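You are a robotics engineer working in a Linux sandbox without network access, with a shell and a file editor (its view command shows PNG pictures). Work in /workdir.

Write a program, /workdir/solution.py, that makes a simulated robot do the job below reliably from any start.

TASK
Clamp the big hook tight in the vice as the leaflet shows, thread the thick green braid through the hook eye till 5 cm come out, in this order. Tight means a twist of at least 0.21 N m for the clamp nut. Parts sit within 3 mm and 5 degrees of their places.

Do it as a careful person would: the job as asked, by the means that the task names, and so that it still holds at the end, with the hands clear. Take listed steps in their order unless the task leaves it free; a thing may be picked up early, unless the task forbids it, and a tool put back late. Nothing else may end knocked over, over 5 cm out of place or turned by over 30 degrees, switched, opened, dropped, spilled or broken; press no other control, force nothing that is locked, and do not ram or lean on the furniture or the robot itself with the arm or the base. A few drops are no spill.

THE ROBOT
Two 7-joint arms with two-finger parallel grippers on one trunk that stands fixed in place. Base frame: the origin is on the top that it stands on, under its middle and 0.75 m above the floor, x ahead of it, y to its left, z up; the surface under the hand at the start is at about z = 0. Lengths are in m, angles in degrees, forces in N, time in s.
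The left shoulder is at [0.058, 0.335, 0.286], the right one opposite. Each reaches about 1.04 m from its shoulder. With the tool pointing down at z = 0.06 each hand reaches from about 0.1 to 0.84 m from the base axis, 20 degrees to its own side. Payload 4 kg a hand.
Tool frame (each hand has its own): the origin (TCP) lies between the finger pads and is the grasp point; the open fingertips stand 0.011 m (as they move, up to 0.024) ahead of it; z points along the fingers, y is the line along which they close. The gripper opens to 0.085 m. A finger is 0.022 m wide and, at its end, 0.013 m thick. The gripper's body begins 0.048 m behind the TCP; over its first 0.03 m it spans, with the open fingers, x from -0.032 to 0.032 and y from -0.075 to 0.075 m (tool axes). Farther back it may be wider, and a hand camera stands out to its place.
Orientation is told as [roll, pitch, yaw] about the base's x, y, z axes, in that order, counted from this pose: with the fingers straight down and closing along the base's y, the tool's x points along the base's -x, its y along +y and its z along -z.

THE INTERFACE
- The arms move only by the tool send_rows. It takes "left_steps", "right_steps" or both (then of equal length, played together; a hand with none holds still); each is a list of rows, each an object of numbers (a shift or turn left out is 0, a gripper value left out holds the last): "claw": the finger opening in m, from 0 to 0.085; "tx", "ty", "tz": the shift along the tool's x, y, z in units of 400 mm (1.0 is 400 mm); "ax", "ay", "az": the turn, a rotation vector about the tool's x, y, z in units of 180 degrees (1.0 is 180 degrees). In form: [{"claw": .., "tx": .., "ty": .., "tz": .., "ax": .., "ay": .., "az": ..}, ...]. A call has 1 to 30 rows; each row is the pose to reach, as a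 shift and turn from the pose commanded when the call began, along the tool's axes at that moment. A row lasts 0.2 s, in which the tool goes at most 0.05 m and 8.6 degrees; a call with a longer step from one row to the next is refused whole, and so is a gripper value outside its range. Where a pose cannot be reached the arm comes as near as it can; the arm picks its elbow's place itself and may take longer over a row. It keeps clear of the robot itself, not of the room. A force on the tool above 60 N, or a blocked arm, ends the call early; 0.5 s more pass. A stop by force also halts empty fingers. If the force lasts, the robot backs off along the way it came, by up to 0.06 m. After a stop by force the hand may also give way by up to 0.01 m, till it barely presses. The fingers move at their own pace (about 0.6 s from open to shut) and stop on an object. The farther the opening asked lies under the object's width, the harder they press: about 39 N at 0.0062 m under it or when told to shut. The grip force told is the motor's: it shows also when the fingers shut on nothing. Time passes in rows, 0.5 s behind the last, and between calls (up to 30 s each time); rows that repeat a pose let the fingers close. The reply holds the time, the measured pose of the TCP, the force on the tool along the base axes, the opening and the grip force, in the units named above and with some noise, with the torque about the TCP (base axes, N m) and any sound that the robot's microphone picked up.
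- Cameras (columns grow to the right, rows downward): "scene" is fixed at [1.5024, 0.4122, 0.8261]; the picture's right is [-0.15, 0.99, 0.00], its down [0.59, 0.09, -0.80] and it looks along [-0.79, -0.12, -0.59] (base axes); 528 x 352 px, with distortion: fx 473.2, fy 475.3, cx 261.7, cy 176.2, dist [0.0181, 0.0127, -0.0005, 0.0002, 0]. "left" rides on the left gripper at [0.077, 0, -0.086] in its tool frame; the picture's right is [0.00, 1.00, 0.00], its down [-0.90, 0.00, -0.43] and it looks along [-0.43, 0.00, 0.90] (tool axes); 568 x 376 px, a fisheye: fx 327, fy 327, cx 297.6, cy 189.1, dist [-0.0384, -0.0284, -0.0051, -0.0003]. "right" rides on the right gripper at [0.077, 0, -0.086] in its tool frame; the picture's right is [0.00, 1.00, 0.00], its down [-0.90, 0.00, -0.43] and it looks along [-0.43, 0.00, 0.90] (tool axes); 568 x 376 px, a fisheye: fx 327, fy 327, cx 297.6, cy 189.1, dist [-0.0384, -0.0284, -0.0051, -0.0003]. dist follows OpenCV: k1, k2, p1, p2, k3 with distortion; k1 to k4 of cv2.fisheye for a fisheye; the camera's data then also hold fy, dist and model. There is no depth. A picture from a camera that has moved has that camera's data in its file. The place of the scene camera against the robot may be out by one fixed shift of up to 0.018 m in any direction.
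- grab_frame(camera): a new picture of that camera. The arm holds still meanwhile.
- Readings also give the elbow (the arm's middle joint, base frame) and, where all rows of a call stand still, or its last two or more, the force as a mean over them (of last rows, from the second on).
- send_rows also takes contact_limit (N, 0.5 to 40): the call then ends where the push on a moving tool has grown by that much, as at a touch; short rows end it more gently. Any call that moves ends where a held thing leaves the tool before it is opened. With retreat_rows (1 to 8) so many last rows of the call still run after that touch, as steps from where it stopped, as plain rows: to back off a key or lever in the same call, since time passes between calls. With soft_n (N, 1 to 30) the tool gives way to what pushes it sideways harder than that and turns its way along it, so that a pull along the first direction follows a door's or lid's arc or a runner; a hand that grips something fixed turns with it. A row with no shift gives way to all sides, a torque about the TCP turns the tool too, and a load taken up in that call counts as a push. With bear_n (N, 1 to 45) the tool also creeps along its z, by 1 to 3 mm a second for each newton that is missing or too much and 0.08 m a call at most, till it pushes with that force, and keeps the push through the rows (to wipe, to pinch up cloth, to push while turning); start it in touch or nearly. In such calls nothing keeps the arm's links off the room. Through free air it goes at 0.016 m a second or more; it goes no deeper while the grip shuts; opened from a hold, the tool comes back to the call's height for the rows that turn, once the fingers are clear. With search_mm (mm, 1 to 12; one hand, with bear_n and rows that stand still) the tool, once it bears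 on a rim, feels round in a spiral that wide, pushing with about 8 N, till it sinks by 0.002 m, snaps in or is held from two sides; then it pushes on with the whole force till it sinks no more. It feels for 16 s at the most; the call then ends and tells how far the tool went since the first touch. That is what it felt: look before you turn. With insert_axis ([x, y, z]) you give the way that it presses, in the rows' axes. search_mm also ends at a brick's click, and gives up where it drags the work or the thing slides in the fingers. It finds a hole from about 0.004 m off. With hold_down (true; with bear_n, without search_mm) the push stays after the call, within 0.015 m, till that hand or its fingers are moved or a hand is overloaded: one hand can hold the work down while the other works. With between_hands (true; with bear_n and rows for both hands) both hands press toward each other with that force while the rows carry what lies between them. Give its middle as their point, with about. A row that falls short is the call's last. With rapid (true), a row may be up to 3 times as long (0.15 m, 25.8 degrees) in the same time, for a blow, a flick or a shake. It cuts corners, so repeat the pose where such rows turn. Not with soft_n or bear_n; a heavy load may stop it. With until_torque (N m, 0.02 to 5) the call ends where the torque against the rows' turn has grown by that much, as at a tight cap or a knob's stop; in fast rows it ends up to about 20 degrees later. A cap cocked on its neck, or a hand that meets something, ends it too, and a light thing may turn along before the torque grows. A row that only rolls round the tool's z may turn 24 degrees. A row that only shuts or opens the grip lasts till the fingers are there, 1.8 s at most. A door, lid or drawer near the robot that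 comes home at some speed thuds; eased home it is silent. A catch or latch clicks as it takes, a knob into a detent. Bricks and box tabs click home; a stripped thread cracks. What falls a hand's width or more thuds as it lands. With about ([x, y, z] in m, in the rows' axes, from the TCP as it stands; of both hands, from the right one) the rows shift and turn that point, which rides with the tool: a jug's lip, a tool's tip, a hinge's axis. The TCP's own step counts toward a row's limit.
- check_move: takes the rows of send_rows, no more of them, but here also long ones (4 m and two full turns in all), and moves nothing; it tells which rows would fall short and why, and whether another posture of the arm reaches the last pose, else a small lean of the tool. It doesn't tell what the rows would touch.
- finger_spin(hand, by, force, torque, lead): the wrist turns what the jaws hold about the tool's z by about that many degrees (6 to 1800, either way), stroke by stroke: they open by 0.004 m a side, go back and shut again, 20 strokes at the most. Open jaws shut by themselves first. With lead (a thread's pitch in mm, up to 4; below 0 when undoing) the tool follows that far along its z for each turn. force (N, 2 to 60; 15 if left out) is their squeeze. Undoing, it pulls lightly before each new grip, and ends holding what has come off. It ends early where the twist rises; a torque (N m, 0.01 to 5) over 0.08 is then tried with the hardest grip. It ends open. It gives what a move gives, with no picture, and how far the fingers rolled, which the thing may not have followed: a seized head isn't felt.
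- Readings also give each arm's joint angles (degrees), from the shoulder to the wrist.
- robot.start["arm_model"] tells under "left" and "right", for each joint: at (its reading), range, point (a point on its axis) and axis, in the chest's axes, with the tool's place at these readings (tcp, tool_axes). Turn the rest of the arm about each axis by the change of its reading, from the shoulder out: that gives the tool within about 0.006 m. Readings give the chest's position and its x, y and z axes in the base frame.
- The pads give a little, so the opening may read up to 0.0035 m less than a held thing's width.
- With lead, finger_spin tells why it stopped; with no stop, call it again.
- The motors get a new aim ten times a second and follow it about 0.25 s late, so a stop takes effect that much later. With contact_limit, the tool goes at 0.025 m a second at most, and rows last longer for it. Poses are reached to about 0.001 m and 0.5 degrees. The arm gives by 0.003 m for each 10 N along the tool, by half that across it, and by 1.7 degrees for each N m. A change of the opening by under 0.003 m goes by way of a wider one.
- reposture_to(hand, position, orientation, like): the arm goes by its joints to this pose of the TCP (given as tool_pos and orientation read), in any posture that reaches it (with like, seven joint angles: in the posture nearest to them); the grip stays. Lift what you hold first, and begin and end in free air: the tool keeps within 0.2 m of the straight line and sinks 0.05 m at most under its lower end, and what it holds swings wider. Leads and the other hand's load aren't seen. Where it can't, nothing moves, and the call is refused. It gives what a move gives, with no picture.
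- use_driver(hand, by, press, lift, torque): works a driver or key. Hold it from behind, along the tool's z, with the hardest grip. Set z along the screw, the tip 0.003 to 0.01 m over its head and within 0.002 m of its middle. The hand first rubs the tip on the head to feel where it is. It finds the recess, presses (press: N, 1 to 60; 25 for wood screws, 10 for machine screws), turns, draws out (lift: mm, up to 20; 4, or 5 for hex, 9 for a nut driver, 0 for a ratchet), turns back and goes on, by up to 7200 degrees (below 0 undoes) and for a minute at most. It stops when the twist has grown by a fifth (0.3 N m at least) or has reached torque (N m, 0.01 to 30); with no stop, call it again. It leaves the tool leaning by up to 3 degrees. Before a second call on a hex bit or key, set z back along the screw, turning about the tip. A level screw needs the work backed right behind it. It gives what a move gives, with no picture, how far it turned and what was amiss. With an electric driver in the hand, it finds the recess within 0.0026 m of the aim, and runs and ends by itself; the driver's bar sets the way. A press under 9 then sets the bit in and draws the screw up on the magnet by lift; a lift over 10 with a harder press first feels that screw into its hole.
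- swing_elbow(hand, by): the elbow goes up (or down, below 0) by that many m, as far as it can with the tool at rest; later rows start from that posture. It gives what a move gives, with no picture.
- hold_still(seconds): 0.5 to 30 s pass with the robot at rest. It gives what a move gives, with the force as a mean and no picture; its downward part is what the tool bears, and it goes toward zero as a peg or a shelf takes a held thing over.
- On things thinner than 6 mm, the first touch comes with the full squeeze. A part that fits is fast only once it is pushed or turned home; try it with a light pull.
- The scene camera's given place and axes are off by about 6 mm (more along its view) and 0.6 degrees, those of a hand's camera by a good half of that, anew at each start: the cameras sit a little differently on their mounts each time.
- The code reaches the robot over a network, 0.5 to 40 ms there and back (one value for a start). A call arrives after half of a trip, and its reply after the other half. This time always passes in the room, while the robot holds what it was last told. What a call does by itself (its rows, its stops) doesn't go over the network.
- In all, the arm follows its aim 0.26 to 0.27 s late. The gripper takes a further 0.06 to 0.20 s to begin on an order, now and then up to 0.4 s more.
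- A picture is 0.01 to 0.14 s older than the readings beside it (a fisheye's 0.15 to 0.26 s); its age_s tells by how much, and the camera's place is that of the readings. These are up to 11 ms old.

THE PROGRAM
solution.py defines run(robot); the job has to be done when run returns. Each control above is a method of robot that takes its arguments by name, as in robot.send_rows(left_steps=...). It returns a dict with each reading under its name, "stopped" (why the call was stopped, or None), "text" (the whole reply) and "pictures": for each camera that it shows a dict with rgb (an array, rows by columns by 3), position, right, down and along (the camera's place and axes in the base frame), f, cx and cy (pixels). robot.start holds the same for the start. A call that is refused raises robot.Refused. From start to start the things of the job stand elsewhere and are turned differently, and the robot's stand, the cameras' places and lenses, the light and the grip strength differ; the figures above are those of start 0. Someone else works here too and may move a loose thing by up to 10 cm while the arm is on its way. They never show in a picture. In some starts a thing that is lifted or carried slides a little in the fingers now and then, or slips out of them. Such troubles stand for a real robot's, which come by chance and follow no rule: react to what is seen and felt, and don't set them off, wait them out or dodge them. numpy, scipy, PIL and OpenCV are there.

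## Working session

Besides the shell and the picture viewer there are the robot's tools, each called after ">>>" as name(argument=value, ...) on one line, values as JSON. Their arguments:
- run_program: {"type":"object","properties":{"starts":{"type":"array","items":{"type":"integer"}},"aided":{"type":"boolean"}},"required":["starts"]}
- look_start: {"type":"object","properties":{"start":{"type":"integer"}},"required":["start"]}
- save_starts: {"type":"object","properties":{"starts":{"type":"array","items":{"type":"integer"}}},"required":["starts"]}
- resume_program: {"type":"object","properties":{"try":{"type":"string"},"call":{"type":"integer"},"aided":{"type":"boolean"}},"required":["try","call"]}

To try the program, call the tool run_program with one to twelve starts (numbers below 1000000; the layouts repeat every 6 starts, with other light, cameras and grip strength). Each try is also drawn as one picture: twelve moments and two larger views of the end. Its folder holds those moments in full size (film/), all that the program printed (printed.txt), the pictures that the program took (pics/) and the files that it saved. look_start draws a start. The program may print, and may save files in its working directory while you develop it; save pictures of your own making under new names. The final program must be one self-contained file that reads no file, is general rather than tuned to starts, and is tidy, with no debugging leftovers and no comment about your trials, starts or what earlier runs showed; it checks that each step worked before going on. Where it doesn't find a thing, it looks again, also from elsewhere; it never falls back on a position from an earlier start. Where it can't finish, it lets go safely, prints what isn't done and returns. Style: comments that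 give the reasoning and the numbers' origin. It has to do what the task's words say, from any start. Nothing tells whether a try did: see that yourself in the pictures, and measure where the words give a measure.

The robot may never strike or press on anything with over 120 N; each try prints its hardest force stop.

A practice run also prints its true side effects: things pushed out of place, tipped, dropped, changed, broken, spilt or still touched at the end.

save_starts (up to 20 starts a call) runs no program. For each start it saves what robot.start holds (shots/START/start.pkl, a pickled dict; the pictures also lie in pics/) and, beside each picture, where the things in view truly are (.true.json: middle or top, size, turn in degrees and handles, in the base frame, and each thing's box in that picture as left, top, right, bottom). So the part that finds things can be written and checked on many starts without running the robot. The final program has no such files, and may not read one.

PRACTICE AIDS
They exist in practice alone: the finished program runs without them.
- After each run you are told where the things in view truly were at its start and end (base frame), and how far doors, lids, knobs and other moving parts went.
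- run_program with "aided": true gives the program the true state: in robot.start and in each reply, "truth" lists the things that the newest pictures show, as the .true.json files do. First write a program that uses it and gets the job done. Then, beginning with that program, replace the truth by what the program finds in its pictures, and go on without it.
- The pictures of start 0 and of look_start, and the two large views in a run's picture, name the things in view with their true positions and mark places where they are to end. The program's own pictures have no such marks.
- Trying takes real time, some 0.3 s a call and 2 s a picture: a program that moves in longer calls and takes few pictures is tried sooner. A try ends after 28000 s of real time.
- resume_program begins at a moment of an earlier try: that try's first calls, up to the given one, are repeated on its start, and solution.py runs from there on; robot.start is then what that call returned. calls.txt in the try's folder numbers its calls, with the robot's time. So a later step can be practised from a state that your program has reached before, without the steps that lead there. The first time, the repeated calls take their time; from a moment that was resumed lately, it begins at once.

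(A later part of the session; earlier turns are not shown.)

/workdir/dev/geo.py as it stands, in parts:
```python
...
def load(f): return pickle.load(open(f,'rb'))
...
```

```bash
cd /workdir; cat dev/hooks.py dev/base.py dev/x1.py dev/off.py dev/mont.py; ls runs runs/* | head -80
```

```text
# ======== development hooks (not part of the final program)
import pickle, traceback, sys, time
np.set_printoptions(precision=2, suppress=True, linewidth=220)
LOG = open('log.txt', 'w'); STATE = {'n': 0, 'truth': {}, 'bench': None, 'thr': None, 'calls': 0}
CLASSES = (Bench, Clamping, Threading)
def log(*a): print(*a, file=LOG); LOG.flush()
def caller():
    f = sys._getframe(2); names = []
    while f:
        if isinstance(f.f_locals.get('self'), CLASSES) and f.f_code.co_name != 'w': names.append(f.f_code.co_name)
        f = f.f_back
    names = [n for n in names if n not in ('look_round', 'hover', 'lower_onto', '<listcomp>')]
    return names[0] if names else '?'
def vf(p):
    j = STATE['bench']
    return (j.vice.inverse()(p) if j and j.vice else np.array(p)) * 1e3
_call = Hand.call
def wcall(self, control, **k):
    try: return _call(self, control, **k)
    finally:
        r = self.readings; STATE['calls'] += 1; s = r['stopped']
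        if sys._getframe(1).f_code.co_name == 'nip': STATE.setdefault('nip', []).append('%.1f/%.1f' % (self.reading('width') * 1e3, self.reading('grasp_force')))
        elif sys._getframe(3).f_code.co_name == 'nip': pass
        elif control != 'hold_still' or caller() in ('tighten',):
            extra = [l for l in r['text'].split('\n') if any(w in l for w in ('sound', 'heard', 'thud', 'crack', 'click'))]
            log('  #%d' % STATE['calls'], caller(), self.side[0], control[:6], r['clock'], vf(self.pose.pos), self.reading('orientation'), 'F', self.reading('contact_force'), 'T', self.reading('wrist_torque'), 'w', self.reading('width'), self.reading('grasp_force'), 'q7', self.reading('joint angles')[6], (s or '').replace('stopped in ', '')[:75], ' '.join(extra)[:80])
Hand.call = wcall
_nip = Hand.nip
def wnip(self):
    STATE['nip'] = []; r = _nip(self); log('STEP nip', self.side, r, *STATE['nip']); return r
Hand.nip = wnip
def wlook(self):
    self.call("hold_still", seconds=0.6)
    rep = self.robot.grab_frame(camera=self.side); pic = dict(rep["pictures"][self.side]); STATE['calls'] += 1
    v = View(pic, self.pose, self.mount); STATE['n'] += 1; v.name = '%02d%s_%s' % (STATE['n'], self.side[0], caller())
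    pic.update(p=v.tool.pos, R=v.tool.rot, truth=rep.get('truth'), mount=(self.mount.pos, self.mount.rot), width=self.reading('width'))
    j = STATE['bench']; t = STATE['thr']; eye = t and t.eye; pic['vice'] = j.vice and (j.vice.pos, j.vice.rot); pic['eye'] = eye and (eye.pos, eye.rot)
    pickle.dump(pic, open(v.name + '.pkl', 'wb')); v.truth = {t['name']: t for t in rep.get('truth') or []}; STATE['truth'] = v.truth
    b = v.truth.get('thick green braid')
    log(' pic', v.name, '#%d' % STATE['calls'], *([eye.inverse()(np.array(b['corners'][:-1])).__mul__(1e3).round().astype(int).tolist()] if b and eye and 'corners' in b else []))
    return v
Hand.look = wlook
def true_pose(part):
    t = STATE['truth'].get(part.name)
    if not t: return None
    return holding(np.array([0.0323, -0.0005, 0]) if part is HOOK else part.height / 2 * Z, np.array(t['centre']), turn(Z, t['yaw'])), t['tilt']
for cls in (Round, Hook):
    for name in ('fit_lying', 'fit_held', 'fit_seated'):
        def wrap(f, name):
            def w(self, views, guess):
                p, sh = f(self, views, guess); t = true_pose(self); d = guess.inverse() @ p
                log(' FIT', name, self.name, 'share %.2f' % sh, 'at', vf(p.pos), 'moved', d.pos * 1e3, 'tilt %.1f' % angle_between(p.rot[:, 2], Z), 'yaw %.1f' % p.yaw, *(('err', (p.pos - t[0].pos) * 1e3, 'true tilt', t[1]) if t else ()))
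                return p, sh
            return w
        setattr(cls, name, wrap(getattr(cls, name), name))
_fm = find_mount
def find_mount(views, told):
    m, n = _fm(views, told); log(' MOUNT', n, told.inverse()(m.pos) * 1e3); return m, n
def brief(r):
    if isinstance(r, Pose): return 'Pose%s yaw %.1f' % (r.pos * 1e3, r.yaw)
    if isinstance(r, np.ndarray) and r.ndim == 2:
        t = STATE['thr']; q = t.eye.inverse()(r) if t and t.eye and np.linalg.norm(r[0]) > 0.2 else r
        return 'line %s .. %s len %.1f' % (q[0] * 1e3, q[-1] * 1e3, length(r) * 1e3)
    if isinstance(r, (tuple, list)): return len(r)
    return str(r)[:60]
for cls in CLASSES:
    for name in [n for n in vars(cls) if n not in ('survey', 'look_round', 'way_in', 'grasp', 'hover') and callable(getattr(cls, n))]:
        def wrap(f, name):
            def w(self, *a, **k):
                if isinstance(self, Bench): STATE['bench'] = self
                if isinstance(self, Threading): STATE['thr'] = self
                try: r = f(self, *a, **k)
                except Exception as e: log('STEP', name, 'RAISED', repr(e)[:150]); raise
                if name != '__init__': log('STEP', name, getattr(a[0], 'name', '') if a else '', '->', brief(r), '#%d' % STATE['calls'])
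                if name in ('get_bearings', 'mount'): save_state()
                return r
            return w
        setattr(cls, name, wrap(getattr(cls, name), name))
def save_state():
    j = STATE['bench']
    pickle.dump({'mounts': [(h.mount.pos, h.mount.rot) for h in (j.left, j.right)], 'vice': j.vice and (j.vice.pos, j.vice.rot), 'model': {h.side: h.model for h in (j.left, j.right)}, 'obstacles': j.obstacles}, open('state.pkl', 'wb'))
_run = run
def run(robot):
    try: _run(robot)
    except Exception: traceback.print_exc(limit=-3); traceback.print_exc(file=LOG)
    save_state()

import glob
def load_bench(robot):
    """Bench with the calibration of an earlier run on this start."""
    T = robot.start.get('truth'); best = None
    for f in glob.glob('/workdir/runs/01[5-9]_start*/state.pkl') + glob.glob('/workdir/runs/0[2-9]*_start*/state.pkl'):
        s = pickle.load(open(f, 'rb'))
        try: p = pickle.load(open(glob.glob(f.replace('state.pkl', '*l_*.pkl'))[0], 'rb'))
        except Exception: continue
        pics = robot.start.get('pictures') or {}
        if KEY is not None: ok = KEY in f
        else: ok = abs(p['f'] - pics['left']['f']) + abs(p['cx'] - pics['left']['cx']) + abs(p['cy'] - pics['left']['cy']) < 1e-6
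        if ok and s['vice']: best = s, f; break
    s, f = best; log('state from', f)
    robot.start.setdefault('arm_model', s['model'])
    if 'left' not in (robot.start.get('pictures') or {}) or 'right' not in robot.start['pictures']:
        robot.start['pictures'] = {k: dict(right=X, down=Y, along=Z, position=Z) for k in ('left', 'right')}
    b = Bench(robot); b.left.mount, b.right.mount = (Pose(*m) for m in s['mounts']); b.vice = Pose(*s['vice']); b.obstacles = s['obstacles']
    return b
KEY = None
def _run(robot):
    b = load_bench(robot); t = Threading(b); L = b.left
    b.right.rise(0.07); b.right.move(RIGHT_REST); L.rise(0.06); L.move(b.vice @ Pose([0.3, 0.05, 0.3], facing(180)))
    def rd(h=L): return '%.1f/%.1f' % (h.reading('width') * 1e3, h.reading('grasp_force'))
    def tip():
        v = L.look(); c = np.array(v.truth['thick green braid']['corners']); tip = c[np.argmin(np.linalg.norm(c - v.tool(TIP * Z + 0.035 * X), axis=1))]
        return (v.tool.inverse()(tip) * 1e3).round().astype(int).tolist()
    t.eye = b.vice @ HOOK.seat @ Pose(EYE)
    for place in ([0.27, 0.0, 0.036], [0.17, -0.06, 0.027], [0.30, 0.02, 0.036], [0.2, 0.0, 0.036], None):
        try:
            seen = t.search(); ok = t.pick(seen); print(brief(seen), ok, 'z %.1f' % (L.pose.pos[2] * 1e3), *STATE.get('nip', []))
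            if not ok: continue
            s = t.measure_stub(); a = rd()
            L.move(L.pose.shifted(0.03 * Z) @ Pose(0 * Z, turn(Z, 45)), L.pose); print('  ', brief(s), a, tip(), rd())
            b.rest_right()
            if place: b.taken_from = b.vice @ Pose(place, facing(-60)); b.put_back()
        except Trouble as e: print('  ', e); b.let_go()
import sys,pickle,time,glob,os
exec(''.join(open(f'/workdir/parts/{n}.py').read() for n in('a_head','b_vision','c_find','d_braid','e_hand','f_job')))
np.set_printoptions(precision=2,suppress=True,linewidth=200)
def V(run,n,mount=None):
    f=glob.glob(f'/workdir/runs/{run}/{n}*.pkl')[0]; p=pickle.load(open(f,'rb')); tool=Pose(p['p'],p['R'])
    mount=mount or (Pose(*p['mount']) if 'mount' in p else tool.inverse()@told_camera(p)); v=View(p,tool,mount); v.mount=mount; v.truth=p['truth']; v.name=run[4:]+' '+os.path.basename(f)[:-4]
    v.vice=p.get('vice') and Pose(*p['vice']); v.eye=p.get('eye') and Pose(*p['eye']); return v
def VS(run,key): return [V(run,os.path.basename(f)[:-4]) for f in sorted(glob.glob(f'/workdir/runs/{run}/*{key}*.pkl'),key=lambda f:int(os.path.basename(f).split('_')[0][:-1]))]
def TR(v,name):
    for t in v.truth or []:
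        if t['name']==name: return t
def overlay(v,shape,pose,sc=3,pad=25,size=None):
    P,N,C=shape(pose.inverse()(v.camera.pos)); return marks(v,pose(P),sc,pad,size)
def marks(v,P,sc=3,pad=25,size=None):
    px=v.project(P); px=px[v.sees(px)]
    if not len(px): return np.zeros((10,10,3),np.uint8)
    a=np.maximum(px.min(0)-pad,0).astype(int); b=(px.max(0)+pad).astype(int)
    im=v.rgb[a[1]:b[1],a[0]:b[0],::-1]
    if size: sc=size/max(im.shape[:2])
    im=cv2.resize(np.ascontiguousarray(im),None,fx=sc,fy=sc,interpolation=cv2.INTER_CUBIC)
    for q in (px-a+0.5)*sc-0.5: cv2.circle(im,tuple(np.rint(q).astype(int).tolist()),1,(255,0,255),-1)
    cv2.putText(im,getattr(v,'name',''),(2,12),0,0.45,(0,255,255),1)
    return im
def plain(v,sc=1):
    im=cv2.resize(v.rgb[:,:,::-1].copy(),None,fx=sc,fy=sc,interpolation=cv2.INTER_AREA); cv2.putText(im,v.name,(2,12),0,0.45,(0,255,255),1); return im
def draw(v,lines=None):
    im=plain(v); im[braid_strength(v)>0]=(0,255,255)
    for l in (braid_ends(v) if lines is None else lines):
        cv2.polylines(im,[np.rint(l).astype(np.int32)],False,(0,0,255),1); cv2.circle(im,tuple(np.rint(l[0]).astype(int).tolist()),5,(255,0,255),1)
    return im
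def sheet(ims,cols,out='/workdir/v/a.png'):
    h=max(i.shape[0] for i in ims); w=max(i.shape[1] for i in ims)
    ims=[cv2.copyMakeBorder(i,0,h-i.shape[0],0,w-i.shape[1],0) for i in ims]
    while len(ims)%cols: ims.append(np.zeros_like(ims[0]))
    cv2.imwrite(out,np.vstack([np.hstack(ims[i:i+cols]) for i in range(0,len(ims),cols)]))
import sys,pickle,cv2,numpy as np,os
# usage: mont.py out scale cols files...
out,sc,cols=sys.argv[1],float(sys.argv[2]),int(sys.argv[3])
ims=[]
for f in sys.argv[4:]:
    crop=None
    if ':' in f: f,c=f.split(':'); crop=[int(x) for x in c.split(',')]
    im=pickle.load(open(f,'rb'))['rgb'][:,:,::-1] if f.endswith('.pkl') else cv2.imread(f)
    if crop: im=im[crop[1]:crop[3],crop[0]:crop[2]]
    im=cv2.resize(np.ascontiguousarray(im),None,fx=sc,fy=sc,interpolation=cv2.INTER_CUBIC if sc>=1 else cv2.INTER_AREA)
    cv2.putText(im,os.path.basename(f),(4,14),0,0.5,(0,255,255),1)
    ims.append(im)
h=max(i.shape[0] for i in ims); w=max(i.shape[1] for i in ims)
ims=[cv2.copyMakeBorder(i,0,h-i.shape[0],0,w-i.shape[1],0) for i in ims]
while len(ims)%cols: ims.append(np.zeros_like(ims[0]))
cv2.imwrite(out,np.vstack([np.hstack(ims[i:i+cols]) for i in range(0,len(ims),cols)]))
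runs:
002_start0
003_start0
004_start0
005_start0
006_start0
007_start0
008_start0
008_start1
008_start2
008_start3
008_start4
008_start5
009_start0
009_start6
010_start0
011_start1
012_start1
013_start12
013_start13
013_start14
013_start15
013_start16
013_start17
013_start18
013_start19
014_start20
014_start21
014_start22
014_start23
015_start24
015_start25
015_start26
015_start27
015_start28
015_start29
016_start25
016_start26
017_start25
018_start26
018_start27
019_start25
019_start27

runs/002_start0:
board0.pkl
braid0.pkl
calls.txt
disc0.pkl
film
film.png
hook0.pkl
hook1.pkl
hook2.pkl
leaf.pkl
leaf0.pkl
leaf1.pkl
leaf2.pkl
leaf3.pkl
leaf4.pkl
leaf5.pkl
pics
printed.txt
solution.py
vice0.pkl
vice1.pkl
vice2.pkl
vice3.pkl
vice4.pkl

runs/003_start0:
board0.pkl
braid0.pkl
braid1.pkl
braid2.pkl
calls.txt
disc0.pkl
disc1.pkl
film
film.png
```

View /workdir/start0/pics/000_scene.png

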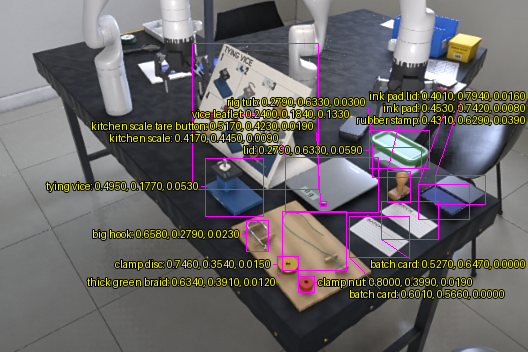

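```bash
cd /workdir; cat runs/019_start25/printed.txt; cat runs/019_start27/printed.txt; ls runs/019_start25 runs/019_start27; grep -v "^  #" runs/019_start25/log.txt | cut -c1-220 | head -90
```

```text
line [360.55  69.81 -59.19] .. [149.69  49.06 -72.89] len 216.0 True z 33.1 1.8/0.0 2.4/0.1 2.1/0.1 2.3/0.1 1.8/0.1 1.5/1.2 1.9/0.2 1.7/0.2 1.3/2.4
   line [32.96 -2.24 18.86] .. [10.69  1.72 10.58] len 24.6 1.3/1.8 [34, -3, 21] 1.3/1.5
line [210.22  -9.94 -72.84] .. [153.76  67.16 -50.09] len 140.8 False z 84.7 1.1/0.2 1.6/0.1 2.2/0.0 1.2/1.2 2.0/0.1 1.3/0.1 2.5/0.0 2.5/0.0 1.7/0.0 1.5/0.0 1.2/0.2 1.1/0.1 1.8/0.0 1.5/0.1 1.1/0.9 2.0/0.1 1.0/0.1
line [212.16  -8.24 -71.31] .. [162.67  21.57 -62.38] len 80.3 True z 33.3 1.6/0.1 1.7/0.0 1.2/1.5
   None 1.2/0.8 [7, -6, 61] 1.2/1.3
line [233.28   6.64 -83.37] .. [196.47  38.16 -85.72] len 87.4 False z 111.4 1.6/0.1 1.7/0.0 1.2/1.5
line [231.49   6.11 -80.13] .. [194.91  41.21 -72.78] len 76.0 False z 84.2 1.6/0.1 1.7/0.0 1.2/1.5
line [334.63  52.77 -61.23] .. [133.11  29.58 -72.13] len 206.2 True z 33.2 2.3/0.2 2.5/0.2 1.6/0.2 1.3/0.0 1.6/0.5 1.6/2.8
   line [33.11 -1.13 13.32] .. [8.11 0.66 9.85] len 25.5 1.6/2.2 [34, -2, 16] 1.6/2.1
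line [211.48  -8.05 -69.73] .. [193.17  21.91 -74.25] len 36.6 True z 34.8 1.5/1.2 1.4/7.2
   line [32.73 -2.27 33.94] .. [ 8.55  0.57 19.28] len 28.9 1.4/7.3 [34, -4, 35] 1.4/7.1
line [206.57  88.07 -68.55] .. [132.34  46.29 -72.26] len 109.9 True z 33.1 1.2/1.1 1.8/0.1 2.1/0.1 1.2/0.6 2.3/0.0 2.1/0.1 1.6/0.0 1.9/0.1 1.8/0.1 1.3/0.7 1.7/0.1 1.1/0.2 1.1/0.0 1.2/1.3
   None 1.2/0.6 [33, -5, 35] 1.2/0.3
line [240.38   8.93 -68.67] .. [205.09  56.19 -61.4 ] len 64.2 True z 33.3 1.1/0.8 1.8/0.0 2.2/0.1 2.6/0.0 2.4/0.0 1.1/1.3
   None 1.1/1.2 [-57, -21, 100] 1.1/1.2
line [146.27 -11.83 -62.05] .. [136.3   44.28 -61.6 ] len 57.3 False z 83.0 2.2/0.1 1.2/1.1 1.3/0.3 2.1/0.0 1.6/0.4 2.3/0.0 1.0/1.0
runs/019_start25:
01l_survey.pkl
02l_survey.pkl
03l_pick.pkl
04l_pick.pkl
05l_measure_stub.pkl
06r_measure_stub.pkl
07l_?.pkl
08l_survey.pkl
09l_survey.pkl
10l_pick.pkl
11l_pick.pkl
12l_survey.pkl
13l_survey.pkl
14l_pick.pkl
15l_pick.pkl
16l_measure_stub.pkl
17r_measure_stub.pkl
18l_measure_stub.pkl
19r_measure_stub.pkl
20l_?.pkl
21l_survey.pkl
22l_survey.pkl
23l_pick.pkl
24l_pick.pkl
25l_survey.pkl
26l_survey.pkl
27l_pick.pkl
28l_pick.pkl
calls.txt
film
film.png
log.txt
pics
printed.txt
solution.py
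state.pkl

runs/019_start27:
01l_survey.pkl
02l_survey.pkl
03l_pick.pkl
04l_pick.pkl
05l_measure_stub.pkl
06r_measure_stub.pkl
07l_measure_stub.pkl
08r_measure_stub.pkl
09l_?.pkl
10l_survey.pkl
11l_survey.pkl
12l_pick.pkl
13l_pick.pkl
14l_measure_stub.pkl
15r_measure_stub.pkl
16l_?.pkl
17l_survey.pkl
18l_survey.pkl
19l_pick.pkl
20l_pick.pkl
21l_measure_stub.pkl
22r_measure_stub.pkl
23l_measure_stub.pkl
24r_measure_stub.pkl
25l_?.pkl
26l_survey.pkl
27l_survey.pkl
28l_pick.pkl
29l_pick.pkl
30l_measure_stub.pkl
31r_measure_stub.pkl
32l_measure_stub.pkl
33r_measure_stub.pkl
34l_?.pkl
35l_survey.pkl
36l_survey.pkl
37l_pick.pkl
38l_pick.pkl
calls.txt
film
film.png
log.txt
pics
printed.txt
solution.py
state.pkl
state from /workdir/runs/015_start26/state.pkl
 pic 01l_survey #8 [[363, 69, -57], [124, 95, -68], [129, 60, -68]]
 pic 02l_survey #11 [[363, 69, -57], [124, 95, -68], [129, 60, -68]]
STEP search  -> line [360.55  69.81 -59.19] .. [149.69  49.06 -72.89] len 216.0 #11
 pic 03l_pick #15 [[363, 69, -57], [124, 95, -68], [129, 60, -68]]
 pic 04l_pick #18 [[363, 69, -57], [124, 95, -68], [129, 60, -68]]
STEP lower_onto  -> True #23
STEP nip left True 1.8/0.0 2.4/0.1 2.1/0.1 2.3/0.1 1.8/0.1 1.5/1.2 1.9/0.2 1.7/0.2 1.3/2.4
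STEP pick  -> True #50
 pic 05l_measure_stub #54 [[237, 106, -68], [94, 56, 57], [132, 24, 70]]
 pic 06r_measure_stub #56 [[237, 106, -68], [94, 56, 57], [132, 24, 70]]
STEP measure_stub  -> line [32.96 -2.24 18.86] .. [10.69  1.72 10.58] len 24.6 #57
 pic 07l_? #60 [[237, 106, -68], [93, 57, 55], [132, 25, 72]]
STEP rest_right  -> None #61
STEP let_go  -> None #65
STEP put_back  -> None #65
 pic 08l_survey #68 [[166, 99, -68], [159, -3, -62], [208, -12, -68]]
 pic 09l_survey #71 [[166, 99, -68], [159, -3, -62], [208, -12, -68]]
STEP search  -> line [210.22  -9.94 -72.84] .. [153.76  67.16 -50.09] len 140.8 #71
 pic 10l_pick #74 [[166, 99, -68], [159, -3, -62], [208, -12, -68]]
 pic 11l_pick #77 [[166, 99, -68], [159, -3, -62], [208, -12, -68]]
STEP lower_onto  -> True #82
STEP nip left False 1.1/0.2 1.6/0.1 2.2/0.0 1.2/1.2 2.0/0.1 1.3/0.1 2.5/0.0 2.5/0.0 1.7/0.0 1.5/0.0 1.2/0.2 1.1/0.1 1.8/0.0 1.5/0.1 1.1/0.9 2.0/0.1 1.0/0.1
STEP let_go  -> None #135
STEP pick  -> False #135
 pic 12l_survey #138 [[166, 99, -68], [160, -5, -62], [212, -10, -68]]
 pic 13l_survey #141 [[166, 99, -68], [160, -5, -62], [212, -10, -68]]
STEP search  -> line [212.16  -8.24 -71.31] .. [162.67  21.57 -62.38] len 80.3 #141
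 pic 14l_pick #145 [[166, 99, -68], [160, -5, -62], [212, -10, -68]]
 pic 15l_pick #148 [[166, 99, -68], [160, -5, -62], [212, -10, -68]]
STEP lower_onto  -> True #153
STEP nip left True 1.6/0.1 1.7/0.0 1.2/1.5
STEP pick  -> True #162
 pic 16l_measure_stub #166 [[238, 105, -68], [94, 54, 46], [121, 31, 29]]
 pic 17r_measure_stub #168 [[238, 105, -68], [94, 54, 46], [121, 31, 29]]
 pic 18l_measure_stub #172 [[238, 105, -68], [94, 54, 46], [121, 31, 28]]
 pic 19r_measure_stub #174 [[238, 105, -68], [94, 54, 46], [121, 31, 28]]
STEP measure_stub  -> None #175
 pic 20l_? #178 [[238, 105, -68], [94, 54, 45], [120, 30, 27]]
STEP rest_right  -> None #179
STEP let_go  -> None #183
STEP put_back  -> None #183
 pic 21l_survey #186 [[164, 97, -68], [193, 16, -68], [226, 4, -68]]
 pic 22l_survey #189 [[164, 97, -68], [193, 16, -68], [226, 4, -68]]
STEP search  -> line [233.28   6.64 -83.37] .. [196.47  38.16 -85.72] len 87.4 #189
 pic 23l_pick #193 [[164, 97, -68], [193, 16, -68], [226, 4, -68]]
 pic 24l_pick #196 [[164, 97, -68], [193, 16, -68], [226, 4, -68]]
STEP let_go  -> None #198
STEP pick  -> False #198
 pic 25l_survey #201 [[164, 97, -68], [193, 16, -68], [226, 4, -68]]
 pic 26l_survey #204 [[164, 97, -68], [193, 16, -68], [226, 4, -68]]
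STEP search  -> line [231.49   6.11 -80.13] .. [194.91  41.21 -72.78] len 76.0 #204
 pic 27l_pick #207 [[164, 97, -68], [193, 16, -68], [226, 4, -68]]
 pic 28l_pick #210 [[164, 97, -68], [193, 16, -68], [226, 4, -68]]
STEP lower_onto  -> False #215
STEP let_go  -> None #217
STEP pick  -> False #217
```

```bash
cd /workdir; python dev/mont.py v/a.png 0.8 3 runs/019_start25/{01l,04l,09l,11l,13l,15l,22l,24l,28l}*.pkl
```

```text
(no output)
```

View /workdir/v/a.png

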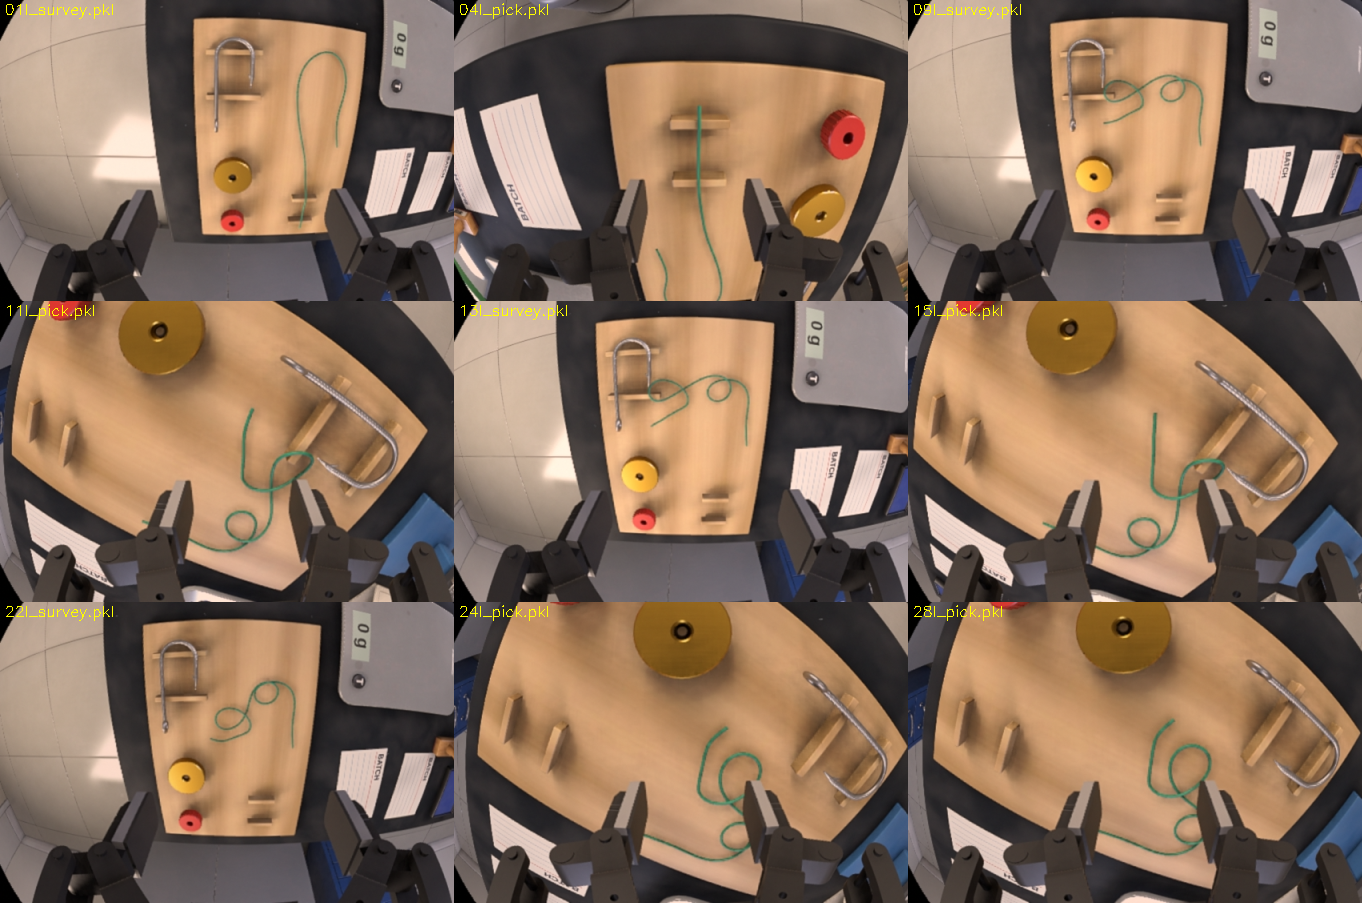

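```bash
cd /workdir; head -1 runs/01[6-9]*/log.txt; python - <<'E'
import pickle,glob,numpy as np
np.set_printoptions(precision=2,suppress=True)
for s in range(24,30):
    d=f'runs/015_start{s}'
    p=pickle.load(open(sorted(glob.glob(d+'/*l_*.pkl'))[0],'rb')); st=pickle.load(open(d+'/state.pkl','rb'))
    print(s,p['f'],p['cx'],p['cy'],st['mounts'][0][0]*1e3,st['mounts'][0][1][:,2]*1e3,st['vice'][0]*1e3)
E
```

```text
==> runs/016_start25/log.txt <==
state from /workdir/runs/015_start26/state.pkl

==> runs/016_start26/log.txt <==
state from /workdir/runs/015_start26/state.pkl

==> runs/017_start25/log.txt <==
state from /workdir/runs/015_start26/state.pkl

==> runs/018_start26/log.txt <==
state from /workdir/runs/015_start26/state.pkl

==> runs/018_start27/log.txt <==
state from /workdir/runs/015_start26/state.pkl

==> runs/019_start25/log.txt <==
state from /workdir/runs/015_start26/state.pkl

==> runs/019_start27/log.txt <==
state from /workdir/runs/015_start26/state.pkl
24 327.0 297.6 189.1 [ 81.94   0.07 -89.79] [-436.54   -1.54  899.68] [470.03 152.04   0.  ]
25 327.0 297.6 189.1 [ 76.99  -1.34 -87.95] [-436.65    0.93  899.63] [470.11 151.92   0.  ]
26 327.0 297.6 189.1 [ 74.99   0.53 -84.32] [-435.12   -2.05  900.37] [470.07 152.04   0.  ]
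27 327.0 297.6 189.1 [ 76.88   0.14 -86.42] [-435.39   -1.61  900.24] [469.82 151.68   0.  ]
28 327.0 297.6 189.1 [ 78.78   2.12 -87.82] [-427.88    3.89  903.83] [470.  151.7   0. ]
29 327.0 297.6 189.1 [ 73.34  -3.31 -87.98] [-433.28    1.23  901.26] [470.15 152.15   0.  ]
```

```bash
cd /workdir; cat > solution.py <<'E'
import os, numpy as np
def run(robot):
    W = []
    for _ in range(24):
        robot.send_rows(left_steps=[{"claw": .0065}], right_steps=[{"claw": .0065}])
        robot.send_rows(left_steps=[{"claw": .0017}], right_steps=[{"claw": .0017}])
        r = robot.hold_still(seconds=0.6)
        W.append([r['left_width'] * 1e3, r['right_width'] * 1e3, r['left_grasp_force'], r['right_grasp_force']])
    W = np.array(W); print(os.getcwd()[-30:], 'mean', W.mean(0).round(2), 'sd', W.std(0).round(2), 'n<=1.3', (W[:, :2] <= 1.31).sum(0), 'maxF', W[:, 2:].max(0))
E
```

```text
(no output)
```

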